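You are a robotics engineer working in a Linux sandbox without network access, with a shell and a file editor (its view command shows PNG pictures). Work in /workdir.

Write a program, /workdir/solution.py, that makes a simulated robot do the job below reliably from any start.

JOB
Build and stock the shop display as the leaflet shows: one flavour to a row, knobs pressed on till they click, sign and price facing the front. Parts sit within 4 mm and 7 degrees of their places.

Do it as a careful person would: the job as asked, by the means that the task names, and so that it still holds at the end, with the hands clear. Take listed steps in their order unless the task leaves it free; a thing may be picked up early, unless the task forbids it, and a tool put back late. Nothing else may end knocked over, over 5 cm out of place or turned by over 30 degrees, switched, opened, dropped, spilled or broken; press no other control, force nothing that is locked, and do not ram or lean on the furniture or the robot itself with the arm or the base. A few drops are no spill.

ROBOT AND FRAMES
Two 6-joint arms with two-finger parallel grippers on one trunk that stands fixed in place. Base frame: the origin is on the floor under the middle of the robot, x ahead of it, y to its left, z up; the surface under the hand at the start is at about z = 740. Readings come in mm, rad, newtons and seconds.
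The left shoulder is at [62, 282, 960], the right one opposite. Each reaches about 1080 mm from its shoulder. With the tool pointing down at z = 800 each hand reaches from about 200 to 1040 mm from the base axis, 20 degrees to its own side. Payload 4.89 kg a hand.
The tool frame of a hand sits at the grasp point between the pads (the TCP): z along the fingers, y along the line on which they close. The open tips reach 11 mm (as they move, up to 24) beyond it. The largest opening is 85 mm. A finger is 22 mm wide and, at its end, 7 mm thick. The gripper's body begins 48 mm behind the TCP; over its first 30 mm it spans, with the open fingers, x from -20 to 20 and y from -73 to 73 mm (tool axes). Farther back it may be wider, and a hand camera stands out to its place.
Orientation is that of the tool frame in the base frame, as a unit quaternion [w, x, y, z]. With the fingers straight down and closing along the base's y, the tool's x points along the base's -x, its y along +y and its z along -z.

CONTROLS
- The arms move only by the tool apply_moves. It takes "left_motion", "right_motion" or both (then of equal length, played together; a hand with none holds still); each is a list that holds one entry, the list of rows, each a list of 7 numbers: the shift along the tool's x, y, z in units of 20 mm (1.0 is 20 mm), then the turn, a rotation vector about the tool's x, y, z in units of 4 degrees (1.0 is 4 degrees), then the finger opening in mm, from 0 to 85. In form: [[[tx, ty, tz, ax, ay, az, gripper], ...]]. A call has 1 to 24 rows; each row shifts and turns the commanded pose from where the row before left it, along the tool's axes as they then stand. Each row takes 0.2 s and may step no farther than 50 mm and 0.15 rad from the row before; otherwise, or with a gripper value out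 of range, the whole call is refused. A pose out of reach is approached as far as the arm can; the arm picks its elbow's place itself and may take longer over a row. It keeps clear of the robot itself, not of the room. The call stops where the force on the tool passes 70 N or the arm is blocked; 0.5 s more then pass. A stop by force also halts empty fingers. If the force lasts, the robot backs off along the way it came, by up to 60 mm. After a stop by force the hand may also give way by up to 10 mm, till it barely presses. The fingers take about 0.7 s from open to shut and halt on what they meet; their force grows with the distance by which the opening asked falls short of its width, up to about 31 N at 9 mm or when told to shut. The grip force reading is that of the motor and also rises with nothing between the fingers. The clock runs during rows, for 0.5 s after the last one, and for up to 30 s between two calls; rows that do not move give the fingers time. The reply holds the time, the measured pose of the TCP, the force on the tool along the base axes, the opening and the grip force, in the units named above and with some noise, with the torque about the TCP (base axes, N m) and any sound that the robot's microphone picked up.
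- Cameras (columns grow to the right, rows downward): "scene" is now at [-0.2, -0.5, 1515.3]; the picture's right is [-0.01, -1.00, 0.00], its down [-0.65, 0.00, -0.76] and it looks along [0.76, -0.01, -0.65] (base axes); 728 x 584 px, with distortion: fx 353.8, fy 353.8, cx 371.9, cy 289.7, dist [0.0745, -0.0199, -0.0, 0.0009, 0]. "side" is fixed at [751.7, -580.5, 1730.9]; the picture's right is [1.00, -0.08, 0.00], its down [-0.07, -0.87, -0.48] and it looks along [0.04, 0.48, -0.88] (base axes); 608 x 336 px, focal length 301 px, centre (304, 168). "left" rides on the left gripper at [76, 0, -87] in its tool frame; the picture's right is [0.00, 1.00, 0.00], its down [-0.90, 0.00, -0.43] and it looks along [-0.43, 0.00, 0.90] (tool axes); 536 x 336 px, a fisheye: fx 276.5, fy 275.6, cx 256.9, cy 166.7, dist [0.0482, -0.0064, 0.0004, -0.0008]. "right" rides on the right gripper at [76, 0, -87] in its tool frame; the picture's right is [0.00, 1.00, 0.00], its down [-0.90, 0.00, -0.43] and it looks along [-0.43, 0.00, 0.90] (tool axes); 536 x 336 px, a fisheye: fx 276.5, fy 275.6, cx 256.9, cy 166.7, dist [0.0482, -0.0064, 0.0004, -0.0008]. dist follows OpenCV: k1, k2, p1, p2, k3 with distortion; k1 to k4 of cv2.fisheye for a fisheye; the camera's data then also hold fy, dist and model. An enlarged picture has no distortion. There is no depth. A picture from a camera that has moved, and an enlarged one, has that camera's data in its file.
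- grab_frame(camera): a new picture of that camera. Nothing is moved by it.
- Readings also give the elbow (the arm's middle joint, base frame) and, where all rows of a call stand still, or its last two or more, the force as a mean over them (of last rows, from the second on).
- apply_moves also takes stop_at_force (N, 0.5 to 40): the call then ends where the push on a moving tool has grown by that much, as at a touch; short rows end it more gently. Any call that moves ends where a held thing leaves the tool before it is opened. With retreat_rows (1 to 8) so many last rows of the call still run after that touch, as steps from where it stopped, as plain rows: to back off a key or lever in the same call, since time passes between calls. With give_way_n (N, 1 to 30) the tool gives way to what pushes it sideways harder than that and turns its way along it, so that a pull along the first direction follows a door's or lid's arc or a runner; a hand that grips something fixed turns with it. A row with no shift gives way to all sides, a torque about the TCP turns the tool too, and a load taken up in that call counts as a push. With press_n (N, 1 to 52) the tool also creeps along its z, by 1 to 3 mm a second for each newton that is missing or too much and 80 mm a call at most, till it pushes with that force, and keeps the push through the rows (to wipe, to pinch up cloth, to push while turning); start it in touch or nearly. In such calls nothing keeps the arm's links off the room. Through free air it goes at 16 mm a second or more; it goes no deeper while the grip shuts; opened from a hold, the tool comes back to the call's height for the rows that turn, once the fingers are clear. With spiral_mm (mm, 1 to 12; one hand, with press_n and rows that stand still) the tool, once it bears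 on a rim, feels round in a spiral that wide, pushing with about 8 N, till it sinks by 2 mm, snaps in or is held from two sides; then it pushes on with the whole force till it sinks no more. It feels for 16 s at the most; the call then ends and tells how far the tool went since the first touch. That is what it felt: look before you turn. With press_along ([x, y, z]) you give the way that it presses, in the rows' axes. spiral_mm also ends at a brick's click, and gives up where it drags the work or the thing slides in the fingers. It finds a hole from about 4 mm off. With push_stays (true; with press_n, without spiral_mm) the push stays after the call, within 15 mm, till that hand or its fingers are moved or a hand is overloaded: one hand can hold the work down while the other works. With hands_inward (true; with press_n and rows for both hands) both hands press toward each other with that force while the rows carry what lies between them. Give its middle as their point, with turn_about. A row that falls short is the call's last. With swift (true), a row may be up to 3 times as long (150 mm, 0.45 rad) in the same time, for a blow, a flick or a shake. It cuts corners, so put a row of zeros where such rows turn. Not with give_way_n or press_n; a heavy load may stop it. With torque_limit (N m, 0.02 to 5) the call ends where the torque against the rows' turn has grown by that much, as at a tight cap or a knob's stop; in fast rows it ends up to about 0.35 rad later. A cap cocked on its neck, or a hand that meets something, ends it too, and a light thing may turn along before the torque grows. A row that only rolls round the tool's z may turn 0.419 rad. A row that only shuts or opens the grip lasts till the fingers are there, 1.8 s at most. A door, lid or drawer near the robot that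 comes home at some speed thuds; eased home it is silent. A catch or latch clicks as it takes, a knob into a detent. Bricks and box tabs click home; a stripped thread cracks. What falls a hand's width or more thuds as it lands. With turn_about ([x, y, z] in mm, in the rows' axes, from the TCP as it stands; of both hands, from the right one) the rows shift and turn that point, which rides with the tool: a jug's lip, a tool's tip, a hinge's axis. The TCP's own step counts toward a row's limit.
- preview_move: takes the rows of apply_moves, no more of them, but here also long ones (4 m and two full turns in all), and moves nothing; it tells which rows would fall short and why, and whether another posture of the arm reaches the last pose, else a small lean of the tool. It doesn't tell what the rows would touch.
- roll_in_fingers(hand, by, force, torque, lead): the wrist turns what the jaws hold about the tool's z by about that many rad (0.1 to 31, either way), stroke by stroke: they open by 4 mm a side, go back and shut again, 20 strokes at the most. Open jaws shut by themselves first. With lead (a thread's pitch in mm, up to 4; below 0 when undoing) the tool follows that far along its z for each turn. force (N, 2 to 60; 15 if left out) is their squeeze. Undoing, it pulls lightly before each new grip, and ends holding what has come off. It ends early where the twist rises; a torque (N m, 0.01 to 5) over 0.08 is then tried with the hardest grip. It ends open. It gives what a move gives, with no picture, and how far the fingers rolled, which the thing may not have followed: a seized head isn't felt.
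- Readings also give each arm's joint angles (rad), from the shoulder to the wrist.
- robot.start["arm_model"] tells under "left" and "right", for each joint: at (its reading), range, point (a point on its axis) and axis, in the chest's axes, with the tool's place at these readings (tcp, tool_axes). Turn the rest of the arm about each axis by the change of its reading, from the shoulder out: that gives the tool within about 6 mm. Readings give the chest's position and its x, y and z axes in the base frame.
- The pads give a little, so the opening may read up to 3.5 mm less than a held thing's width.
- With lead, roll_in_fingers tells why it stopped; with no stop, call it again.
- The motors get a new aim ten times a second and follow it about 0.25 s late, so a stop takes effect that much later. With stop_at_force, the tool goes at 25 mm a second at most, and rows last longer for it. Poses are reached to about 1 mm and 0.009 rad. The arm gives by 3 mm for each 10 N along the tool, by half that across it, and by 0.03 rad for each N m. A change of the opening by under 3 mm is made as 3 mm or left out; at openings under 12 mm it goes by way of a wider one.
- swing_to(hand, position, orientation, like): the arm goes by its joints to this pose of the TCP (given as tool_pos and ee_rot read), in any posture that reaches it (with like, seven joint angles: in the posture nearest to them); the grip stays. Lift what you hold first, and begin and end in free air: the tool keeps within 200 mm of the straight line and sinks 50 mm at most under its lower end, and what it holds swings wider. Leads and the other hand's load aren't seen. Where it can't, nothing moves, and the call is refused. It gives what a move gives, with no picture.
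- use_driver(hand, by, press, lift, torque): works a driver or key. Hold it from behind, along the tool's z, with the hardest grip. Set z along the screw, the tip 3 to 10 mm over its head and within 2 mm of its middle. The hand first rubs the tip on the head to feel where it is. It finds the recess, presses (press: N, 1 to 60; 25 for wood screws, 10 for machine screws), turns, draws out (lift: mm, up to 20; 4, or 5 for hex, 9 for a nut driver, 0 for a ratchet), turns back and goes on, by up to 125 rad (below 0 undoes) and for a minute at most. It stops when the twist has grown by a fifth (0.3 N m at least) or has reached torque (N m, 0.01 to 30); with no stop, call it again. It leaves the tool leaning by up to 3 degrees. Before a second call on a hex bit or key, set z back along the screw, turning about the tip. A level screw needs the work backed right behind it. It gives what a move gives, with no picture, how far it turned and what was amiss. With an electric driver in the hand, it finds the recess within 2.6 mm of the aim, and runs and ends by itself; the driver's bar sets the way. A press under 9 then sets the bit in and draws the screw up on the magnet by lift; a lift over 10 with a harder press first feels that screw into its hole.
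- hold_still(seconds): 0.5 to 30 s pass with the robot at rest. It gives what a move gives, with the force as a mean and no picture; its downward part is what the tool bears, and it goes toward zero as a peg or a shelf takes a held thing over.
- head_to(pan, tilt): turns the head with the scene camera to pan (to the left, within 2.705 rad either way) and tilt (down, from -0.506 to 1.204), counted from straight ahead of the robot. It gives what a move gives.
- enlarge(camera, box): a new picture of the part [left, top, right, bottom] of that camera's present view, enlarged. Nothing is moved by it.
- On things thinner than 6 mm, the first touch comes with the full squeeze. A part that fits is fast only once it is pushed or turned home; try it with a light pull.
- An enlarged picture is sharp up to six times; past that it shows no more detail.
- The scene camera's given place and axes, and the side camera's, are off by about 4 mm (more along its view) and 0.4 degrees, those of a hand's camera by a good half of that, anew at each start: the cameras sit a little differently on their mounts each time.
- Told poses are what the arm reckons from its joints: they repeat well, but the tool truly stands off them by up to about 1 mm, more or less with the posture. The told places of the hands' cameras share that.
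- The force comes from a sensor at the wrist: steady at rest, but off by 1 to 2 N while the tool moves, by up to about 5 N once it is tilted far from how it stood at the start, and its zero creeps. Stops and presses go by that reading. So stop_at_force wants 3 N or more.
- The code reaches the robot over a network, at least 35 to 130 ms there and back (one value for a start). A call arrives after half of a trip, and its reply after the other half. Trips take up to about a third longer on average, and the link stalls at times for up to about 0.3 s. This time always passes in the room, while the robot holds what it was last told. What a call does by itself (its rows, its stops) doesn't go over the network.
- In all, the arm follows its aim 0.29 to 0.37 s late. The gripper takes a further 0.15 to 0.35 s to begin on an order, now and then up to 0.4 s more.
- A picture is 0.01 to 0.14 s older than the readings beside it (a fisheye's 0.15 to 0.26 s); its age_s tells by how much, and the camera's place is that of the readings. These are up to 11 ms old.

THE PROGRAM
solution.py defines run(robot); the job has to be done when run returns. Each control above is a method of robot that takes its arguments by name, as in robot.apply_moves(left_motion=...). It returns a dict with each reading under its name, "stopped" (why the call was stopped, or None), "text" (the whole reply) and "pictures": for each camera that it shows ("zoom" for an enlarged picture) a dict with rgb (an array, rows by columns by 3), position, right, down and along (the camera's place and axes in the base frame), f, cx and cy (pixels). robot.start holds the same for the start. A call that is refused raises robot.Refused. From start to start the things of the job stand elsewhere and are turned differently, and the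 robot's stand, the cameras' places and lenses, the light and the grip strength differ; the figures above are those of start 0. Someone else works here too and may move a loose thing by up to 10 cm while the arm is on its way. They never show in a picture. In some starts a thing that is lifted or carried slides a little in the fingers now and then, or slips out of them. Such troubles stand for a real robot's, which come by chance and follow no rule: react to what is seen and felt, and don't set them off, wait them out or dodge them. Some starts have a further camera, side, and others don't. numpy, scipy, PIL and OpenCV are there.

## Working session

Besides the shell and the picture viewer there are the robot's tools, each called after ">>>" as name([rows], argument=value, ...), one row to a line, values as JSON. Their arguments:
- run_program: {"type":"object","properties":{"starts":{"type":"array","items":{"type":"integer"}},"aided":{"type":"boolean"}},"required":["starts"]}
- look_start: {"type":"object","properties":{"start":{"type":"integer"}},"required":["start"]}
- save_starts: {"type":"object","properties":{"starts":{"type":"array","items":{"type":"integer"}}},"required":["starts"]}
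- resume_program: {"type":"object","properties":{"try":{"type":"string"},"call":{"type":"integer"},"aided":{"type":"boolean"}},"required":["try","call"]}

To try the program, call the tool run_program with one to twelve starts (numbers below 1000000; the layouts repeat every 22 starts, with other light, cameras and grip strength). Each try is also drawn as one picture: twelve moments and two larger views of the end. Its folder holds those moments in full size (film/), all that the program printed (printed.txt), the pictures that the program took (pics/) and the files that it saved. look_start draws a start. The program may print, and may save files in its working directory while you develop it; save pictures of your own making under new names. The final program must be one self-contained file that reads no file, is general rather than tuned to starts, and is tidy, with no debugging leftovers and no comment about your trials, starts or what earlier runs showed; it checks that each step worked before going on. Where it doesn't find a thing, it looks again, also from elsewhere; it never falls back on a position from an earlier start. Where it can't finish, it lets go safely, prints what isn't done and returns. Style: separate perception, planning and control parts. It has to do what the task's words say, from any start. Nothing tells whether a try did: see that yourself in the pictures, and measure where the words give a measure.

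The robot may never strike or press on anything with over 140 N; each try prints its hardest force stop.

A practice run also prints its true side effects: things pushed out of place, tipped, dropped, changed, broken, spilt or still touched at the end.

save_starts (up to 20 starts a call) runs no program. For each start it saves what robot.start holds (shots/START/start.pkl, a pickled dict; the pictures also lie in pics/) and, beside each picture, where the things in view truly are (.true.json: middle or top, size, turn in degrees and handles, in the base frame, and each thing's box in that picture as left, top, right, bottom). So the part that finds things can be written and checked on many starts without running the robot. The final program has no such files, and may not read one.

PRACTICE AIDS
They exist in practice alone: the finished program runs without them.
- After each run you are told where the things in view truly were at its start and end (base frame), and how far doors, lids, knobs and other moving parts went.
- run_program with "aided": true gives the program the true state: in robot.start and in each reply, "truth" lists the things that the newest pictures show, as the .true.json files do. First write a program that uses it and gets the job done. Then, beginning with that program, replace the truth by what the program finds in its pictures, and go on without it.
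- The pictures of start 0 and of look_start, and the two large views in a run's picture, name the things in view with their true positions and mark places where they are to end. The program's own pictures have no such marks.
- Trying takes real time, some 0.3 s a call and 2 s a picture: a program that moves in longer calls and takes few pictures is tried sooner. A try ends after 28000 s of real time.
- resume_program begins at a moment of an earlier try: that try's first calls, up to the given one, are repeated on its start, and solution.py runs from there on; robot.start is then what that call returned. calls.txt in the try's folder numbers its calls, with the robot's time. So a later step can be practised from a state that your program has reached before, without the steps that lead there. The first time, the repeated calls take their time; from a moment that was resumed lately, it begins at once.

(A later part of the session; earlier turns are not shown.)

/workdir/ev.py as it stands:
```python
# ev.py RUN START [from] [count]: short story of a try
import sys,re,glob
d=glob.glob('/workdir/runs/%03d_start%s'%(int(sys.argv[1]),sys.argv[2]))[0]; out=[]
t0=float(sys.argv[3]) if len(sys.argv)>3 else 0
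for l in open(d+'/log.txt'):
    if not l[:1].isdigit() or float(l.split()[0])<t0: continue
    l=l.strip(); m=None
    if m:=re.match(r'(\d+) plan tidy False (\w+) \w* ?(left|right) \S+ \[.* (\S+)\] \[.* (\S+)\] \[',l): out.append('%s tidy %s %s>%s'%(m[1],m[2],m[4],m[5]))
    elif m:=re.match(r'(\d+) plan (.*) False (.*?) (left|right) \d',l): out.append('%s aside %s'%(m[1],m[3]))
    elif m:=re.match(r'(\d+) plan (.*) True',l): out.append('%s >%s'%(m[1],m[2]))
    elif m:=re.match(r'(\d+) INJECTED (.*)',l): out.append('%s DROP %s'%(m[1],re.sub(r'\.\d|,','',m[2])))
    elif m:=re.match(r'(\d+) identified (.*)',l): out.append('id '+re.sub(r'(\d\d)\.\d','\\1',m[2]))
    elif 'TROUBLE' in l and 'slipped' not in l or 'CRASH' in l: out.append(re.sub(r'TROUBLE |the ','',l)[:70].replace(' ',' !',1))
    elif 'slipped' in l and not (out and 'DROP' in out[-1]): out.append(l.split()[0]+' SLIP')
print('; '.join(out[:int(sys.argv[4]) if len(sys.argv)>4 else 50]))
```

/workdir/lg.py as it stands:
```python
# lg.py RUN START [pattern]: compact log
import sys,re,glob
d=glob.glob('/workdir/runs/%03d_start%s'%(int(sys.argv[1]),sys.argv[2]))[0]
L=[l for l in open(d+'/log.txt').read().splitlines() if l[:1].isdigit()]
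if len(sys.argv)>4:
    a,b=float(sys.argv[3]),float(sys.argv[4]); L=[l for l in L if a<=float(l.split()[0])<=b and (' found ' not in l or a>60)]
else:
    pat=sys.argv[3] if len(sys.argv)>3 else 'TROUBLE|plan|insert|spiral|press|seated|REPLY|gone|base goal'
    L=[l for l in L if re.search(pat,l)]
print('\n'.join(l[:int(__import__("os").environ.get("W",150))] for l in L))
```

>>> run_program(starts=[306,307,308,309,310,311,312,313,314,315,316,317])

```text
start 306: the program ran to its end; ended at 1230 s after 627 calls; force stops 0; side effects: none; picture: runs/038_start306/film.png
truly, at the start (base frame, mm): display base middle [848.0, -76.0, 756.0], turned -97.0 degrees; short post middle [856.0, -275.0, 764.0], turned 58.0 degrees; short post middle [992.0, -389.0, 764.0], turned 53.0 degrees; display shelf middle [659.0, -436.0, 746.0], turned -101.0 degrees; tall post middle [1049.0, -366.0, 781.0], turned 82.0 degrees; tall post middle [770.0, -283.0, 781.0], turned 81.0 degrees; display shelf middle [836.0, -484.0, 746.0], turned 83.0 degrees; header sign middle [926.0, -444.0, 797.0], turned -93.0 degrees; price block middle [654.0, -19.0, 756.0], turned 63.0 degrees; spiral cracker tub middle [853.0, 118.0, 766.0], turned -14.0 degrees; spiral cracker tub middle [738.0, 119.0, 766.0], turned 98.0 degrees; spiral cracker tub middle [794.0, 229.0, 766.0], turned 106.0 degrees; macaroni tub middle [660.0, 394.0, 766.0], turned -55.0 degrees; macaroni tub middle [715.0, 296.0, 766.0], turned -72.0 degrees; macaroni tub middle [774.0, 417.0, 766.0], turned -118.0 degrees; cheese stick tub middle [989.0, 252.0, 766.0], turned 46.0 degrees
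truly, at the end (base frame, mm): display base middle [759.0, -76.0, 756.0], turned -96.0 degrees; short post middle [787.0, 40.0, 784.0], turned 93.0 degrees; short post middle [762.0, -194.0, 784.0], turned 74.0 degrees; display shelf middle [775.0, -77.0, 792.0], turned 84.0 degrees; tall post middle [828.0, -201.0, 801.0], turned 126.0 degrees; tall post middle [852.0, 33.0, 801.0], turned 104.0 degrees; display shelf middle [840.0, -83.0, 826.0], turned -96.0 degrees; header sign middle [840.0, -83.0, 889.0], turned -96.0 degrees; price block middle [663.0, -65.0, 768.0], turned -95.0 degrees; spiral cracker tub middle [708.0, -70.0, 778.0], turned 0.0 degrees; spiral cracker tub middle [701.0, -138.0, 778.0], turned 71.0 degrees; spiral cracker tub middle [715.0, -3.0, 778.0], turned 70.0 degrees; macaroni tub middle [774.0, -78.0, 816.0], turned -39.0 degrees; macaroni tub middle [767.0, -144.0, 816.0], turned -99.0 degrees; macaroni tub middle [781.0, -9.0, 816.0], turned -164.0 degrees; cheese stick tub middle [846.0, -15.0, 850.0], turned -21.0 degrees
The display is built and stocked.

start 307: the program ran to its end; ended at 1032 s after 536 calls; force stops 0; side effects: none; picture: runs/038_start307/film.png
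truly, at the start (base frame, mm): display base middle [863.0, -3.0, 756.0], turned -94.0 degrees; short post middle [859.0, -388.0, 764.0], turned 19.0 degrees; short post middle [976.0, -463.0, 764.0], turned -35.0 degrees; display shelf middle [674.0, -320.0, 746.0], turned -97.0 degrees; tall post middle [1068.0, -292.0, 781.0], turned 156.0 degrees; tall post middle [886.0, -214.0, 781.0], turned 100.0 degrees; display shelf middle [781.0, -322.0, 746.0], turned -89.0 degrees; header sign middle [949.0, -298.0, 797.0], turned -99.0 degrees; price block middle [677.0, 57.0, 756.0], turned -4.0 degrees; spiral cracker tub middle [846.0, 187.0, 766.0], turned 101.0 degrees; spiral cracker tub middle [907.0, 346.0, 766.0], turned 127.0 degrees; spiral cracker tub middle [761.0, 192.0, 766.0], turned -164.0 degrees; macaroni tub middle [1045.0, 387.0, 766.0], turned -40.0 degrees; macaroni tub middle [731.0, 503.0, 766.0], turned 100.0 degrees; macaroni tub middle [693.0, 386.0, 766.0], turned 1.0 degrees; cheese stick tub middle [812.0, 274.0, 766.0], turned -19.0 degrees
truly, at the end (base frame, mm): display base middle [744.0, -29.0, 756.0], turned -93.0 degrees; short post middle [766.0, 88.0, 784.0], turned 54.0 degrees; short post middle [752.0, -148.0, 784.0], turned -19.0 degrees; display shelf middle [826.0, -34.0, 826.0], turned -93.0 degrees; tall post middle [818.0, -151.0, 801.0], turned 113.0 degrees; tall post middle [831.0, 84.0, 801.0], turned 128.0 degrees; display shelf middle [759.0, -31.0, 792.0], turned 86.0 degrees; header sign middle [824.0, -34.0, 889.0], turned -93.0 degrees; price block middle [647.0, -23.0, 768.0], turned -93.0 degrees; spiral cracker tub middle [693.0, -26.0, 778.0], turned 139.0 degrees; spiral cracker tub middle [697.0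, 43.0, 778.0], turned 93.0 degrees; spiral cracker tub middle [689.0, -94.0, 778.0], turned -167.0 degrees; macaroni tub middle [759.0, -30.0, 816.0], turned -83.0 degrees; macaroni tub middle [763.0, 37.0, 816.0], turned 107.0 degrees; macaroni tub middle [754.0, -98.0, 816.0], turned -22.0 degrees; cheese stick tub middle [825.0, -33.0, 850.0], turned -66.0 degrees
The display is built and stocked.

start 308: the program ran to its end; ended at 1049 s after 542 calls; force stops 0; side effects: none; picture: runs/038_start308/film.png
truly, at the start (base frame, mm): display base middle [860.0, -65.0, 756.0], turned -93.0 degrees; short post middle [609.0, -262.0, 764.0], turned -99.0 degrees; short post middle [1018.0, -171.0, 764.0], turned -148.0 degrees; display shelf middle [680.0, -355.0, 746.0], turned -89.0 degrees; tall post middle [869.0, -440.0, 781.0], turned 147.0 degrees; tall post middle [891.0, -366.0, 781.0], turned -108.0 degrees; display shelf middle [776.0, -361.0, 746.0], turned -86.0 degrees; header sign middle [947.0, -375.0, 797.0], turned -92.0 degrees; price block middle [669.0, -16.0, 756.0], turned 70.0 degrees; spiral cracker tub middle [888.0, 437.0, 766.0], turned 31.0 degrees; spiral cracker tub middle [613.0, 275.0, 766.0], turned 61.0 degrees; spiral cracker tub middle [831.0, 184.0, 766.0], turned 97.0 degrees; macaroni tub middle [792.0, 319.0, 766.0], turned -37.0 degrees; macaroni tub middle [713.0, 450.0, 766.0], turned 62.0 degrees; macaroni tub middle [970.0, 218.0, 766.0], turned -119.0 degrees; cheese stick tub middle [959.0, 129.0, 766.0], turned 70.0 degrees
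truly, at the end (base frame, mm): display base middle [760.0, -66.0, 756.0], turned -92.0 degrees; short post middle [770.0, -184.0, 784.0], turned -92.0 degrees; short post middle [780.0, 52.0, 784.0], turned -130.0 degrees; display shelf middle [841.0, -69.0, 826.0], turned 88.0 degrees; tall post middle [836.0, -187.0, 801.0], turned 165.0 degrees; tall post middle [846.0, 49.0, 801.0], turned -71.0 degrees; display shelf middle [775.0, -67.0, 792.0], turned 87.0 degrees; header sign middle [840.0, -69.0, 889.0], turned -92.0 degrees; price block middle [663.0, -61.0, 768.0], turned -92.0 degrees; spiral cracker tub middle [712.0, 4.0, 778.0], turned -11.0 degrees; spiral cracker tub middle [708.0, -64.0, 778.0], turned 49.0 degrees; spiral cracker tub middle [706.0, -131.0, 778.0], turned 94.0 degrees; macaroni tub middle [775.0, -66.0, 816.0], turned -70.0 degrees; macaroni tub middle [779.0, 1.0, 816.0], turned 19.0 degrees; macaroni tub middle [771.0, -135.0, 816.0], turned -141.0 degrees; cheese stick tub middle [838.0, -136.0, 850.0], turned 48.0 degrees
The display is built and stocked.

start 309: the program ran to its end; ended at 1022 s after 551 calls; force stops 0; side effects: none; picture: runs/038_start309/film.png
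truly, at the start (base frame, mm): display base middle [825.0, -140.0, 756.0], turned -91.0 degrees; short post middle [1036.0, -349.0, 764.0], turned 151.0 degrees; short post middle [766.0, -686.0, 764.0], turned 56.0 degrees; display shelf middle [660.0, -562.0, 746.0], turned -87.0 degrees; tall post middle [840.0, -367.0, 781.0], turned 38.0 degrees; tall post middle [834.0, -427.0, 781.0], turned -142.0 degrees; display shelf middle [760.0, -461.0, 746.0], turned -87.0 degrees; header sign middle [956.0, -445.0, 797.0], turned -79.0 degrees; price block middle [628.0, 192.0, 756.0], turned 91.0 degrees; spiral cracker tub middle [956.0, 346.0, 766.0], turned 104.0 degrees; spiral cracker tub middle [714.0, 245.0, 766.0], turned -111.0 degrees; spiral cracker tub middle [900.0, 210.0, 766.0], turned 159.0 degrees; macaroni tub middle [995.0, -3.0, 766.0], turned 92.0 degrees; macaroni tub middle [737.0, 63.0, 766.0], turned -27.0 degrees; macaroni tub middle [657.0, -104.0, 766.0], turned -53.0 degrees; cheese stick tub middle [994.0, 257.0, 766.0], turned 72.0 degrees
truly, at the end (base frame, mm): display base middle [767.0, -111.0, 756.0], turned -91.0 degrees; short post middle [785.0, 7.0, 784.0], turned -150.0 degrees; short post middle [781.0, -229.0, 784.0], turned 94.0 degrees; display shelf middle [849.0, -112.0, 826.0], turned 89.0 degrees; tall post middle [850.0, 6.0, 801.0], turned 88.0 degrees; tall post middle [847.0, -230.0, 801.0], turned -133.0 degrees; display shelf middle [782.0, -110.0, 792.0], turned 89.0 degrees; header sign middle [848.0, -112.0, 889.0], turned -91.0 degrees; price block middle [671.0, -108.0, 768.0], turned -91.0 degrees; spiral cracker tub middle [717.0, -41.0, 778.0], turned 74.0 degrees; spiral cracker tub middle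 [715.0, -178.0, 778.0], turned -122.0 degrees; spiral cracker tub middle [716.0, -110.0, 778.0], turned 139.0 degrees; macaroni tub middle [781.0, -109.0, 816.0], turned 81.0 degrees; macaroni tub middle [780.0, -178.0, 816.0], turned -28.0 degrees; macaroni tub middle [782.0, -42.0, 816.0], turned -44.0 degrees; cheese stick tub middle [848.0, -111.0, 850.0], turned 10.0 degrees
The display is built and stocked.

start 310: the program ran to its end; ended at 1015 s after 525 calls; force stops 0; side effects: none; picture: runs/038_start310/film.png
truly, at the start (base frame, mm): display base middle [840.0, -150.0, 756.0], turned -90.0 degrees; short post middle [832.0, -339.0, 764.0], turned -147.0 degrees; short post middle [1085.0, -369.0, 764.0], turned -118.0 degrees; display shelf middle [679.0, -480.0, 746.0], turned -91.0 degrees; tall post middle [882.0, -396.0, 781.0], turned -79.0 degrees; tall post middle [600.0, -411.0, 781.0], turned 80.0 degrees; display shelf middle [817.0, -586.0, 746.0], turned -113.0 degrees; header sign middle [950.0, -461.0, 797.0], turned -84.0 degrees; price block middle [678.0, -134.0, 756.0], turned -85.0 degrees; spiral cracker tub middle [933.0, 58.0, 766.0], turned -47.0 degrees; spiral cracker tub middle [940.0, 150.0, 766.0], turned -56.0 degrees; spiral cracker tub middle [668.0, -34.0, 766.0], turned 158.0 degrees; macaroni tub middle [794.0, 239.0, 766.0], turned 89.0 degrees; macaroni tub middle [701.0, 357.0, 766.0], turned 77.0 degrees; macaroni tub middle [901.0, 284.0, 766.0], turned 45.0 degrees; cheese stick tub middle [672.0, 78.0, 766.0], turned 164.0 degrees
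truly, at the end (base frame, mm): display base middle [730.0, -134.0, 756.0], turned -90.0 degrees; short post middle [745.0, -16.0, 784.0], turned -96.0 degrees; short post middle [745.0, -252.0, 784.0], turned 153.0 degrees; display shelf middle [745.0, -135.0, 792.0], turned 90.0 degrees; tall post middle [811.0, -17.0, 801.0], turned -49.0 degrees; tall post middle [810.0, -252.0, 801.0], turned 90.0 degrees; display shelf middle [811.0, -134.0, 826.0], turned -90.0 degrees; header sign middle [810.0, -135.0, 889.0], turned -90.0 degrees; price block middle [633.0, -134.0, 768.0], turned -91.0 degrees; spiral cracker tub middle [679.0, -134.0, 778.0], turned -6.0 degrees; spiral cracker tub middle [678.0, -66.0, 778.0], turned -15.0 degrees; spiral cracker tub middle [678.0, -202.0, 778.0], turned 146.0 degrees; macaroni tub middle [745.0, -202.0, 816.0], turned 69.0 degrees; macaroni tub middle [745.0, -66.0, 816.0], turned 36.0 degrees; macaroni tub middle [746.0, -134.0, 816.0], turned 75.0 degrees; cheese stick tub middle [811.0, -135.0, 850.0], turned -176.0 degrees
The display is built and stocked.

start 311: the program ran to its end; ended at 1254 s after 612 calls; force stops 0; side effects: none; picture: runs/038_start311/film.png
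truly, at the start (base frame, mm): display base middle [865.0, -125.0, 756.0], turned 1.0 degrees; short post middle [913.0, -344.0, 764.0], turned -27.0 degrees; short post middle [815.0, -667.0, 764.0], turned -49.0 degrees; display shelf middle [670.0, -530.0, 746.0], turned -97.0 degrees; tall post middle [852.0, -392.0, 781.0], turned 100.0 degrees; tall post middle [914.0, -535.0, 781.0], turned 58.0 degrees; display shelf middle [775.0, -455.0, 746.0], turned -91.0 degrees; header sign middle [985.0, -492.0, 797.0], turned -95.0 degrees; price block middle [663.0, -81.0, 756.0], turned -160.0 degrees; spiral cracker tub middle [735.0, 155.0, 766.0], turned 15.0 degrees; spiral cracker tub middle [920.0, 171.0, 766.0], turned -92.0 degrees; spiral cracker tub middle [746.0, 266.0, 766.0], turned 102.0 degrees; macaroni tub middle [975.0, 353.0, 766.0], turned -16.0 degrees; macaroni tub middle [1020.0, 230.0, 766.0], turned 24.0 degrees; macaroni tub middle [755.0, 52.0, 766.0], turned -39.0 degrees; cheese stick tub middle [930.0, 59.0, 766.0], turned -59.0 degrees
truly, at the end (base frame, mm): display base middle [747.0, -126.0, 756.0], turned -89.0 degrees; short post middle [760.0, -7.0, 784.0], turned -6.0 degrees; short post middle [765.0, -243.0, 784.0], turned -15.0 degrees; display shelf middle [829.0, -124.0, 826.0], turned 91.0 degrees; tall post middle [826.0, -6.0, 801.0], turned 130.0 degrees; tall post middle [831.0, -242.0, 801.0], turned 77.0 degrees; display shelf middle [763.0, -125.0, 792.0], turned 91.0 degrees; header sign middle [828.0, -124.0, 889.0], turned -89.0 degrees; price block middle [650.0, -127.0, 768.0], turned -89.0 degrees; spiral cracker tub middle [697.0, -194.0, 778.0], turned -3.0 degrees; spiral cracker tub middle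 [696.0, -126.0, 778.0], turned -51.0 degrees; spiral cracker tub middle [695.0, -58.0, 778.0], turned 64.0 degrees; macaroni tub middle [762.0, -56.0, 816.0], turned 16.0 degrees; macaroni tub middle [763.0, -124.0, 816.0], turned -6.0 degrees; macaroni tub middle [764.0, -193.0, 816.0], turned -43.0 degrees; cheese stick tub middle [830.0, -191.0, 850.0], turned -88.0 degrees
The display is built and stocked.

start 312: the program ran to its end; ended at 1038 s after 549 calls; force stops 0; side effects: none; picture: runs/038_start312/film.png
truly, at the start (base frame, mm): display base middle [851.0, -55.0, 756.0], turned -90.0 degrees; short post middle [642.0, -58.0, 764.0], turned 66.0 degrees; short post middle [1048.0, -385.0, 764.0], turned -154.0 degrees; display shelf middle [665.0, -363.0, 746.0], turned -94.0 degrees; tall post middle [919.0, -260.0, 781.0], turned -59.0 degrees; tall post middle [870.0, -382.0, 781.0], turned 120.0 degrees; display shelf middle [787.0, -350.0, 746.0], turned -90.0 degrees; header sign middle [967.0, -376.0, 797.0], turned -89.0 degrees; price block middle [621.0, 114.0, 756.0], turned -116.0 degrees; spiral cracker tub middle [876.0, 310.0, 766.0], turned 169.0 degrees; spiral cracker tub middle [720.0, 307.0, 766.0], turned -5.0 degrees; spiral cracker tub middle [802.0, 168.0, 766.0], turned -114.0 degrees; macaroni tub middle [693.0, 91.0, 766.0], turned 176.0 degrees; macaroni tub middle [973.0, 345.0, 766.0], turned -43.0 degrees; macaroni tub middle [718.0, 202.0, 766.0], turned -117.0 degrees; cheese stick tub middle [919.0, 227.0, 766.0], turned 134.0 degrees
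truly, at the end (base frame, mm): display base middle [781.0, -57.0, 756.0], turned -90.0 degrees; short post middle [797.0, 61.0, 784.0], turned 86.0 degrees; short post middle [796.0, -175.0, 784.0], turned -145.0 degrees; display shelf middle [863.0, -57.0, 826.0], turned 90.0 degrees; tall post middle [863.0, 61.0, 801.0], turned -40.0 degrees; tall post middle [861.0, -175.0, 801.0], turned 139.0 degrees; display shelf middle [797.0, -57.0, 792.0], turned 90.0 degrees; header sign middle [862.0, -57.0, 889.0], turned -90.0 degrees; price block middle [685.0, -55.0, 768.0], turned -90.0 degrees; spiral cracker tub middle [730.0, 12.0, 778.0], turned -160.0 degrees; spiral cracker tub middle [730.0, -57.0, 778.0], turned 24.0 degrees; spiral cracker tub middle [729.0, -124.0, 778.0], turned -114.0 degrees; macaroni tub middle [797.0, 11.0, 816.0], turned 165.0 degrees; macaroni tub middle [796.0, -57.0, 816.0], turned -14.0 degrees; macaroni tub middle [796.0, -124.0, 816.0], turned -127.0 degrees; cheese stick tub middle [862.0, -125.0, 850.0], turned 104.0 degrees
The display is built and stocked.

start 313: the program ran to its end; ended at 1133 s after 591 calls; force stops 0; side effects: none; picture: runs/038_start313/film.png
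truly, at the start (base frame, mm): display base middle [877.0, -136.0, 756.0], turned -94.0 degrees; short post middle [626.0, -331.0, 764.0], turned -163.0 degrees; short post middle [870.0, -377.0, 764.0], turned -157.0 degrees; display shelf middle [686.0, -489.0, 746.0], turned -90.0 degrees; tall post middle [870.0, -452.0, 781.0], turned -164.0 degrees; tall post middle [784.0, -696.0, 781.0], turned 10.0 degrees; display shelf middle [771.0, -461.0, 746.0], turned -91.0 degrees; header sign middle [1037.0, -457.0, 797.0], turned -85.0 degrees; price block middle [659.0, -158.0, 756.0], turned -168.0 degrees; spiral cracker tub middle [973.0, 116.0, 766.0], turned 38.0 degrees; spiral cracker tub middle [657.0, 366.0, 766.0], turned -127.0 degrees; spiral cracker tub middle [819.0, 65.0, 766.0], turned -127.0 degrees; macaroni tub middle [855.0, 217.0, 766.0], turned 75.0 degrees; macaroni tub middle [683.0, 132.0, 766.0], turned -58.0 degrees; macaroni tub middle [664.0, 257.0, 766.0], turned 134.0 degrees; cheese stick tub middle [708.0, 19.0, 766.0], turned -88.0 degrees
truly, at the end (base frame, mm): display base middle [739.0, -104.0, 756.0], turned -94.0 degrees; short post middle [763.0, 12.0, 784.0], turned -133.0 degrees; short post middle [745.0, -223.0, 784.0], turned -145.0 degrees; display shelf middle [820.0, -111.0, 826.0], turned 86.0 degrees; tall post middle [828.0, 7.0, 801.0], turned -97.0 degrees; tall post middle [810.0, -228.0, 801.0], turned 47.0 degrees; display shelf middle [754.0, -106.0, 792.0], turned 85.0 degrees; header sign middle [820.0, -111.0, 889.0], turned -94.0 degrees; price block middle [642.0, -97.0, 768.0], turned -94.0 degrees; spiral cracker tub middle [687.0, -100.0, 778.0], turned 24.0 degrees; spiral cracker tub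 middle [693.0, -33.0, 778.0], turned -124.0 degrees; spiral cracker tub middle [683.0, -169.0, 778.0], turned -60.0 degrees; macaroni tub middle [754.0, -106.0, 816.0], turned 101.0 degrees; macaroni tub middle [749.0, -174.0, 816.0], turned -63.0 degrees; macaroni tub middle [760.0, -38.0, 816.0], turned 119.0 degrees; cheese stick tub middle [820.0, -111.0, 850.0], turned -62.0 degrees
The display is built and stocked.

start 314: the program ran to its end; ended at 1062 s after 581 calls; force stops 0; side effects: none; picture: runs/038_start314/film.png
truly, at the start (base frame, mm): display base middle [870.0, -9.0, 756.0], turned -85.0 degrees; short post middle [1075.0, -279.0, 764.0], turned 17.0 degrees; short post middle [669.0, -270.0, 764.0], turned 137.0 degrees; display shelf middle [731.0, -327.0, 746.0], turned -90.0 degrees; tall post middle [930.0, -471.0, 781.0], turned -114.0 degrees; tall post middle [961.0, -327.0, 781.0], turned 178.0 degrees; display shelf middle [847.0, -313.0, 746.0], turned -95.0 degrees; header sign middle [1006.0, -356.0, 797.0], turned -89.0 degrees; price block middle [689.0, 135.0, 756.0], turned 72.0 degrees; spiral cracker tub middle [808.0, 206.0, 766.0], turned -164.0 degrees; spiral cracker tub middle [714.0, 440.0, 766.0], turned -55.0 degrees; spiral cracker tub middle [1066.0, 352.0, 766.0], turned 81.0 degrees; macaroni tub middle [966.0, 362.0, 766.0], turned -30.0 degrees; macaroni tub middle [869.0, 406.0, 766.0], turned 57.0 degrees; macaroni tub middle [719.0, 269.0, 766.0], turned 129.0 degrees; cheese stick tub middle [929.0, 229.0, 766.0], turned 170.0 degrees
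truly, at the end (base frame, mm): display base middle [778.0, -22.0, 756.0], turned -89.0 degrees; short post middle [796.0, -140.0, 784.0], turned 17.0 degrees; short post middle [791.0, 96.0, 784.0], turned 171.0 degrees; display shelf middle [860.0, -21.0, 826.0], turned 91.0 degrees; tall post middle [862.0, -139.0, 801.0], turned -94.0 degrees; tall post middle [857.0, 97.0, 801.0], turned -151.0 degrees; display shelf middle [793.0, -21.0, 792.0], turned -89.0 degrees; header sign middle [859.0, -20.0, 889.0], turned -89.0 degrees; price block middle [681.0, -24.0, 768.0], turned -88.0 degrees; spiral cracker tub middle [728.0, -91.0, 778.0], turned -163.0 degrees; spiral cracker tub middle [727.0, -23.0, 778.0], turned -34.0 degrees; spiral cracker tub middle [725.0, 45.0, 778.0], turned 52.0 degrees; macaroni tub middle [793.0, -21.0, 816.0], turned 2.0 degrees; macaroni tub middle [791.0, 47.0, 816.0], turned 8.0 degrees; macaroni tub middle [795.0, -89.0, 816.0], turned 120.0 degrees; cheese stick tub middle [861.0, -89.0, 850.0], turned 142.0 degrees
The display is built and stocked.

start 315: the program ran to its end; ended at 1271 s after 635 calls; force stops 0; side effects: none; picture: runs/038_start315/film.png
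truly, at the start (base frame, mm): display base middle [840.0, -150.0, 756.0], turned -90.0 degrees; short post middle [886.0, -572.0, 764.0], turned -87.0 degrees; short post middle [804.0, -374.0, 764.0], turned 63.0 degrees; display shelf middle [658.0, -495.0, 746.0], turned -85.0 degrees; tall post middle [1021.0, -359.0, 781.0], turned -50.0 degrees; tall post middle [1107.0, -414.0, 781.0], turned -19.0 degrees; display shelf middle [807.0, -565.0, 746.0], turned -92.0 degrees; header sign middle [948.0, -485.0, 797.0], turned -94.0 degrees; price block middle [671.0, -125.0, 756.0], turned 120.0 degrees; spiral cracker tub middle [855.0, 139.0, 766.0], turned -40.0 degrees; spiral cracker tub middle [674.0, -20.0, 766.0], turned -78.0 degrees; spiral cracker tub middle [944.0, 68.0, 766.0], turned -82.0 degrees; macaroni tub middle [894.0, 261.0, 766.0], turned -100.0 degrees; macaroni tub middle [660.0, 125.0, 766.0], turned 25.0 degrees; macaroni tub middle [734.0, 348.0, 766.0], turned 128.0 degrees; cheese stick tub middle [1052.0, 225.0, 766.0], turned 96.0 degrees
truly, at the end (base frame, mm): display base middle [761.0, -62.0, 756.0], turned -91.0 degrees; short post middle [774.0, -180.0, 784.0], turned -66.0 degrees; short post middle [778.0, 55.0, 784.0], turned 100.0 degrees; display shelf middle [775.0, -62.0, 792.0], turned 89.0 degrees; tall post middle [843.0, 55.0, 801.0], turned 134.0 degrees; tall post middle [841.0, -181.0, 801.0], turned -1.0 degrees; display shelf middle [842.0, -63.0, 826.0], turned 90.0 degrees; header sign middle [842.0, -62.0, 889.0], turned -90.0 degrees; price block middle [664.0, -60.0, 768.0], turned -91.0 degrees; spiral cracker tub middle [709.0, -61.0, 778.0], turned 39.0 degrees; spiral cracker tub middle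 [708.0, -129.0, 778.0], turned -89.0 degrees; spiral cracker tub middle [710.0, 6.0, 778.0], turned -33.0 degrees; macaroni tub middle [775.0, -62.0, 816.0], turned -141.0 degrees; macaroni tub middle [775.0, -130.0, 816.0], turned 24.0 degrees; macaroni tub middle [776.0, 6.0, 816.0], turned 87.0 degrees; cheese stick tub middle [842.0, -62.0, 850.0], turned 45.0 degrees
The display is built and stocked.

start 316: the program ran to its end; ended at 1842 s after 902 calls; force stops 0; side effects: none; picture: runs/038_start316/film.png
truly, at the start (base frame, mm): display base middle [881.0, -46.0, 756.0], turned -91.0 degrees; short post middle [673.0, 18.0, 764.0], turned 33.0 degrees; short post middle [837.0, -250.0, 764.0], turned -155.0 degrees; display shelf middle [670.0, -348.0, 746.0], turned -93.0 degrees; tall post middle [891.0, -501.0, 781.0], turned -13.0 degrees; tall post middle [917.0, -311.0, 781.0], turned 89.0 degrees; display shelf middle [767.0, -366.0, 746.0], turned -94.0 degrees; header sign middle [1029.0, -359.0, 797.0], turned -122.0 degrees; price block middle [717.0, 89.0, 756.0], turned -90.0 degrees; spiral cracker tub middle [1034.0, 332.0, 766.0], turned 10.0 degrees; spiral cracker tub middle [637.0, 319.0, 766.0], turned 97.0 degrees; spiral cracker tub middle [814.0, 216.0, 766.0], turned -97.0 degrees; macaroni tub middle [938.0, 244.0, 766.0], turned -174.0 degrees; macaroni tub middle [822.0, 465.0, 766.0], turned 42.0 degrees; macaroni tub middle [690.0, 199.0, 766.0], turned -134.0 degrees; cheese stick tub middle [902.0, 159.0, 766.0], turned -147.0 degrees
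truly, at the end (base frame, mm): display base middle [763.0, -62.0, 756.0], turned -91.0 degrees; short post middle [781.0, 56.0, 784.0], turned 33.0 degrees; short post middle [775.0, -181.0, 784.0], turned -176.0 degrees; display shelf middle [778.0, -62.0, 792.0], turned 88.0 degrees; tall post middle [841.0, -182.0, 801.0], turned -14.0 degrees; tall post middle [846.0, 54.0, 801.0], turned 118.0 degrees; display shelf middle [844.0, -64.0, 826.0], turned 89.0 degrees; header sign middle [843.0, -64.0, 889.0], turned -91.0 degrees; price block middle [665.0, -61.0, 768.0], turned -91.0 degrees; spiral cracker tub middle [713.0, 8.0, 778.0], turned -32.0 degrees; spiral cracker tub middle [711.0, -60.0, 778.0], turned 57.0 degrees; spiral cracker tub middle [710.0, -129.0, 778.0], turned -99.0 degrees; macaroni tub middle [777.0, -63.0, 816.0], turned -144.0 degrees; macaroni tub middle [780.0, 5.0, 816.0], turned 55.0 degrees; macaroni tub middle [776.0, -131.0, 816.0], turned -146.0 degrees; cheese stick tub middle [842.0, -131.0, 850.0], turned -167.0 degrees
The display is built and stocked.

start 317: the program ran to its end; ended at 1081 s after 548 calls; force stops 0; side effects: none; picture: runs/038_start317/film.png
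truly, at the start (base frame, mm): display base middle [846.0, -97.0, 756.0], turned -86.0 degrees; short post middle [1000.0, -545.0, 764.0], turned -119.0 degrees; short post middle [858.0, -378.0, 764.0], turned 107.0 degrees; display shelf middle [672.0, -454.0, 746.0], turned -81.0 degrees; tall post middle [1043.0, -416.0, 781.0], turned -128.0 degrees; tall post middle [853.0, -298.0, 781.0], turned -77.0 degrees; display shelf middle [773.0, -416.0, 746.0], turned -93.0 degrees; header sign middle [929.0, -449.0, 797.0], turned -92.0 degrees; price block middle [663.0, -90.0, 756.0], turned -14.0 degrees; spiral cracker tub middle [1005.0, 164.0, 766.0], turned -178.0 degrees; spiral cracker tub middle [885.0, 208.0, 766.0], turned -139.0 degrees; spiral cracker tub middle [807.0, 121.0, 766.0], turned 20.0 degrees; macaroni tub middle [664.0, 378.0, 766.0], turned 100.0 degrees; macaroni tub middle [681.0, 198.0, 766.0], turned -79.0 degrees; macaroni tub middle [623.0, 102.0, 766.0], turned -113.0 degrees; cheese stick tub middle [797.0, 274.0, 766.0], turned 130.0 degrees
truly, at the end (base frame, mm): display base middle [758.0, -84.0, 756.0], turned -86.0 degrees; short post middle [780.0, -201.0, 784.0], turned -93.0 degrees; short post middle [765.0, 35.0, 784.0], turned 137.0 degrees; display shelf middle [839.0, -78.0, 826.0], turned 93.0 degrees; tall post middle [846.0, -196.0, 801.0], turned -28.0 degrees; tall post middle [831.0, 39.0, 801.0], turned -53.0 degrees; display shelf middle [772.0, -83.0, 792.0], turned 94.0 degrees; header sign middle [838.0, -78.0, 889.0], turned -87.0 degrees; price block middle [661.0, -90.0, 768.0], turned -86.0 degrees; spiral cracker tub middle [701.0, -19.0, 778.0], turned 166.0 degrees; spiral cracker tub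 middle [706.0, -87.0, 778.0], turned -95.0 degrees; spiral cracker tub middle [711.0, -154.0, 778.0], turned 43.0 degrees; macaroni tub middle [767.0, -15.0, 816.0], turned 54.0 degrees; macaroni tub middle [771.0, -83.0, 816.0], turned -105.0 degrees; macaroni tub middle [776.0, -151.0, 816.0], turned -109.0 degrees; cheese stick tub middle [838.0, -77.0, 850.0], turned 74.0 degrees
The display is built and stocked.
```

```bash
cd /workdir && python3 ev.py 038 316 | cut -c1-200 | head -120
```

```text
id price block up 1.00 [716 87 756]; 281 >left tall post; 316 >right tall post; 332 SLIP; 363 >right tall post; 400 >left short post; 454 >right short post; 493 >middle shelf; 514 SLIP; id shelf up 1.
```

View /workdir/runs/038_start316/film.png

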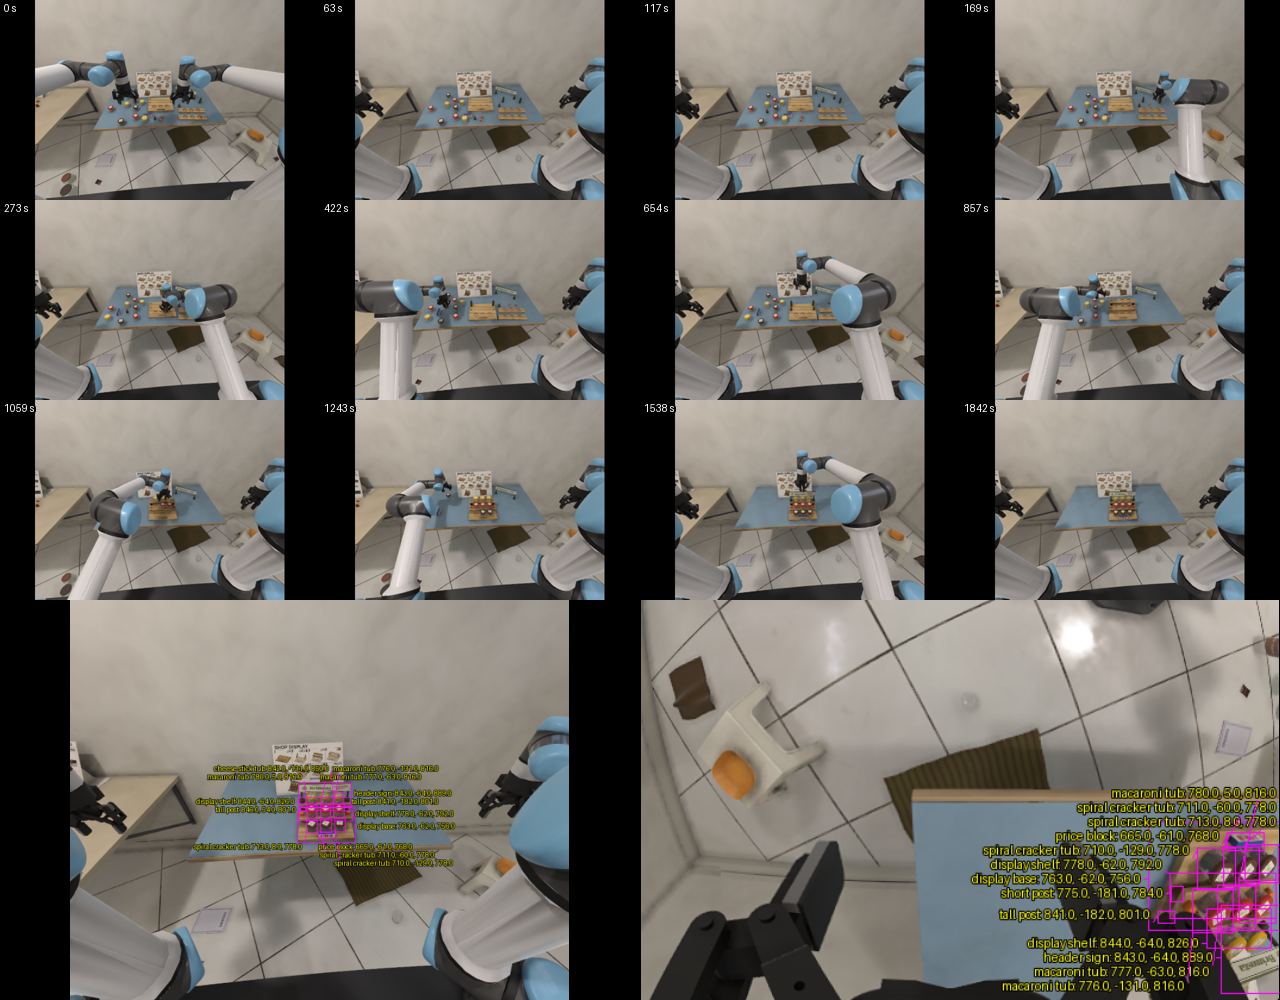

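```bash
cd /workdir && python3 ev.py 038 316 | fold -w 200; for s in 306 307 308 309 310 311 312 313 314 315 317; do echo "$s: $(python3 ev.py 038 $s | tr ';' '\n' | grep -v '>' | tr '\n' ';' | cut -c1-400)"; done
```

```text
id price block up 1.00 [716 87 756]; 281 >left tall post; 316 >right tall post; 332 SLIP; 363 >right tall post; 400 >left short post; 454 >right short post; 493 >middle shelf; 514 SLIP; id shelf up 1.
00 [763 -275 766]; id knob up -1.00 [864 -373 750]; 569 tidy shelf 1.0>1.0; 597 tidy knob -1.0>0.0; 623 !fingers missed knob; id knob up 1.00 [885 -374 750]; 659 >middle shelf; 708 >top shelf; 760 >le
ft knob; 805 >right knob; 846 >right yellow tub; 889 >middle yellow tub; 929 >left yellow tub; 968 >right red tub; 1012 >middle red tub; 1059 >left red tub; 1077 SLIP; id red tub up 1.00 [828 469 766]
; 1115 >left red tub; 1163 >right brown tub; 1203 >middle brown tub; 1237 >left brown tub; 1271 >price block; 1288 SLIP; id price block up -0.00 [760 263 747]; 1311 tidy price -0.0>1.0; 1335 SLIP; 133
8 SLIP; id price block up 0.00 [736 242 747]; 1362 tidy price 0.0>1.0; id price block up 1.00 [783 243 756]; 1429 >price block; 1474 >header sign; 1559 tidy price -1.0>0.0; id price block up 0.00 [780
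 -345 747]; 1611 tidy price 0.0>1.0; id price block up 1.00 [797 -359 756]; 1682 >price block; 1706 SLIP; id price block up 1.00 [796 -358 756]; 1766 >price block
306: id price block up 1.00 [654 -19 756]; 286 aside header sign; 921 SLIP; id price block up 0.00 [704 -279 747]; id price block up -0.00 [842 -435 747]; id price block up 1.00 [842 -490 756]; 1081 SLIP; id price block up 1.00 [874 -498 756];
307: id price block up 1.00 [677 58 756]; 581 !yellow tub is not where it was;
308: id price block up 1.00 [669 -14 756]; 532 !yellow tub is not where it was;
309: id price block up 1.00 [630 191 756]; 180 SLIP; id tall post up 1.00 [849 -45 801];
310: id price block up 1.00 [678 -133 756];
311: id price block up 1.00 [663 -79 756]; 423 !shelf is not where it was; 480 SLIP; id shelf up 1.00 [671 -528 746]; 1141 SLIP; id header sign up 1.00 [985 -490 797];
312: id price block up 1.00 [620 113 756]; 288 aside header sign;
313: id price block up 1.00 [659 -157 756]; 944 SLIP; id brown tub up 1.00 [687 272 766];
314: id short post up 1.00 [1074 -278 764]; id price block up 1.00 [688 136 756]; 330 aside header sign;
315: id price block up 1.00 [670 -123 756]; 183 SLIP; id tall post up 0.00 [1030 -372 752]; 274 SLIP; id tall post up 0.00 [1003 -352 752]; id tall post up 0.00 [838 -264 751]; id tall post up 1.00 [836 -260 781];
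317: id short post up 1.00 [1000 -544 764]; id price block up 1.00 [663 -89 756]; 309 aside header sign; 667 !yellow tub is not where it was;
```

```bash
cd /workdir && python3 lg.py 038 316 1420 1850 | cut -c1-170 | grep -v '^ *[0-9.]* move' | head -90; ls runs/038_start316/pics | tail -12
```

```text
1424 pic 716 right
1429 pic 718 right
1429 display [0.4 0.9 -0.0] 0.91 6927
1429   lined up 0.91 2164
1429   lined up 0.90 1969
1429   fit brown tub 0.94 279 [0.2 0.2 0.2 0.0 -0.1 -0.0]
1429 seated left brown tub 0.89 0.25 [-0.6 -0.4 0.0]
1429   fit brown tub 0.92 269 [-0.3 -0.1 0.0 0.0 -0.0 0.0]
1429 seated middle brown tub 0.79 0.23 [-0.5 -0.5 -0.0]
1429   fit brown tub 0.93 261 [0.1 -0.1 -0.2 -0.0 0.1 0.0]
1429 seated right brown tub 0.44 0.03 [-0.3 0.2 -0.3]
1429   fit red tub 0.93 299 [0.1 0.2 -0.2 -0.0 -0.0 -0.0]
1429 seated left red tub 0.84 0.12 [0.1 0.8 -0.3]
1429   fit red tub 0.99 276 [-0.0 -0.0 0.3 0.1 0.0 0.0]
1429 seated middle red tub 0.80 0.17 [0.5 -0.6 0.1]
1429   fit red tub 0.96 280 [-0.1 -0.0 0.3 0.1 -0.0 0.0]
1429 seated right red tub 0.89 0.17 [0.2 -0.6 0.6]
1429   fit yellow tub 0.96 313 [-0.1 0.1 -0.1 0.2 -0.2 -0.0]
1429 seated left yellow tub 1.01 0.46 [-0.3 1.1 -0.1]
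1429   fit yellow tub 0.98 322 [-0.1 0.0 0.0 0.1 -0.1 -0.0]
1429 seated middle yellow tub 1.04 0.26 [-0.4 1.0 -0.0]
1429   fit yellow tub 0.97 306 [-0.1 -0.2 0.2 0.0 -0.1 -0.0]
1429 seated right yellow tub 1.01 0.15 [-0.8 -0.3 0.3]
1429 plan price block True price block left 3.69 [-91.4 -0.2 -8.2]
1443 pic 722 left
1443 settle 0 [0.1 0.6 0.2]
1447 pic 724 left
1448 settle 1 [-0.5 0.4 0.0]
1450 gripped price block 13.90 [0.3 -0.5 0.1]
1461 pic 730 left
1461 display [0.6 -2.4 0.0] 0.90 772
1461   fit price block 0.78 72 [0.0 0.5 -0.0 -0.0 0.0 -0.1]
1461   fit price block 1.00 70 [2.7 0.4 0.4 0.0 -0.1 -0.2]
1467 settle 1 [0.1 -0.0 0.3]
1467 pic 734 left
1467 display [-0.3 0.1 0.0] 0.83 385
1467   fit price block 1.00 70 [-0.2 -0.2 -0.1 0.0 -0.0 -0.0]
1467 settle 0 [0.1 0.2 0.2]
1470 insert price block -0.24 [0.5 -0.3 2.1]
1474 pic 738 left
1474 display [0.2 0.1 0.0] 0.90 777
1474   fit price block 0.98 94 [-0.3 0.2 0.1 -0.0 -0.1 -0.1]
1474 seated price block 0.20 0.07 [-0.1 -0.1 0.1]
1474 plan header sign True header sign right 3.62 [88.5 0.2 32.2]
1488 adrift [-5.7 2.0 -2.6] [0.1 -0.5 -0.2]
1488 pic 743 scene
1488 pic 744 right
1488   along header sign [-90.8 3.7] 0.86 123 0.48 185
1490 settle 0 [-0.3 0.3 0.0]
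1492 pic 747 scene
1492 pic 748 right
1492   along header sign [59.6 0.7] 0.92 52 0.92 52
1494 settle 1 [-0.2 -0.4 -0.1]
1496 gripped header sign 11.90 [-0.1 -0.2 -0.1]
1502 pic 753 right
1502 pic 754 scene
1502 display [-0.4 1.6 -0.0] 0.91 3913
1502   seat tall post 0.95 44 [-0.5 0.1 -0.1 -0.2 0.0 0.0]
1502   seat tall post 0.97 32 [-0.2 0.2 -0.1 -0.0 -0.0 -0.0]
1502   fit header sign 0.59 390 [1.0 0.2 -0.7 0.2 0.2 -0.2]
1502   fit header sign 0.92 393 [0.6 0.7 -4.1 -0.3 -0.4 -0.4]
1502   fit header sign 0.67 396 [1.4 0.9 -5.7 -0.3 0.5 -0.3]
1512 settle 4 [-0.0 -0.4 -0.6 0.4 -0.4 0.1]
1512 pic 762 right
1512 pic 763 scene
1512 display [-0.1 -0.1 -0.0] 0.91 3966
1512   seat tall post 0.91 33 [0.1 -0.0 0.0 -0.0 0.0 0.0]
1512   seat tall post 0.90 20 [0.0 -0.1 -0.0 -0.0 0.0 -0.0]
1512   fit header sign 0.93 397 [0.2 0.1 0.1 -0.1 -0.0 0.0]
1519 settle 4 [-1.0 -0.6 -0.0 0.2 -0.6 0.8]
1522 insert header sign 0.01 [-1.5 0.2 0.9]
1525 pic 772 right
1525 pic 773 scene
1525 display [0.0 0.1 -0.0] 0.91 4264
1525   fit header sign 0.91 475 [0.1 0.1 -0.0 0.3 -0.2 0.0]
1525 seated header sign 0.25 0.33 [0.2 0.0 -0.1]
1533 pic 776 scene
1540 pic 779 right
1545 pic 781 right
1545 display [-0.1 0.5 -0.0] 0.89 7549
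1545   lined up 0.88 2309
1545   lined up 0.87 2083
1545   fit header sign 0.84 635 [-0.0 -0.1 0.1 -0.1 0.0 0.0]
1545 side header sign [4.5 3.8] [0.3 0.3]
1545 seated header sign 0.27 0.24 [0.2 -0.1 0.0]
1545   fit price block 0.99 167 [0.1 0.1 0.4 -0.0 -0.0 0.0]
1545 side price block [7.0 -1.5 6.7 -2.4] [-3.7 -1.0 3.0 0.3]
1545 seated price block 0.53 254.48 [-0.1 0.0 32.5]
1545   fit brown tub 0.94 279 [0.1 -0.0 0.1 0.0 -0.1 -0.0]
1545 seated left brown tub 0.88 0.34 [-0.6 -0.5 0.1]
954_zoom.json
954_zoom.png
957_zoom.json
957_zoom.png
960_zoom.json
960_zoom.png
962_zoom.json
962_zoom.png
964_zoom.json
964_zoom.png
966_zoom.json
966_zoom.png
```

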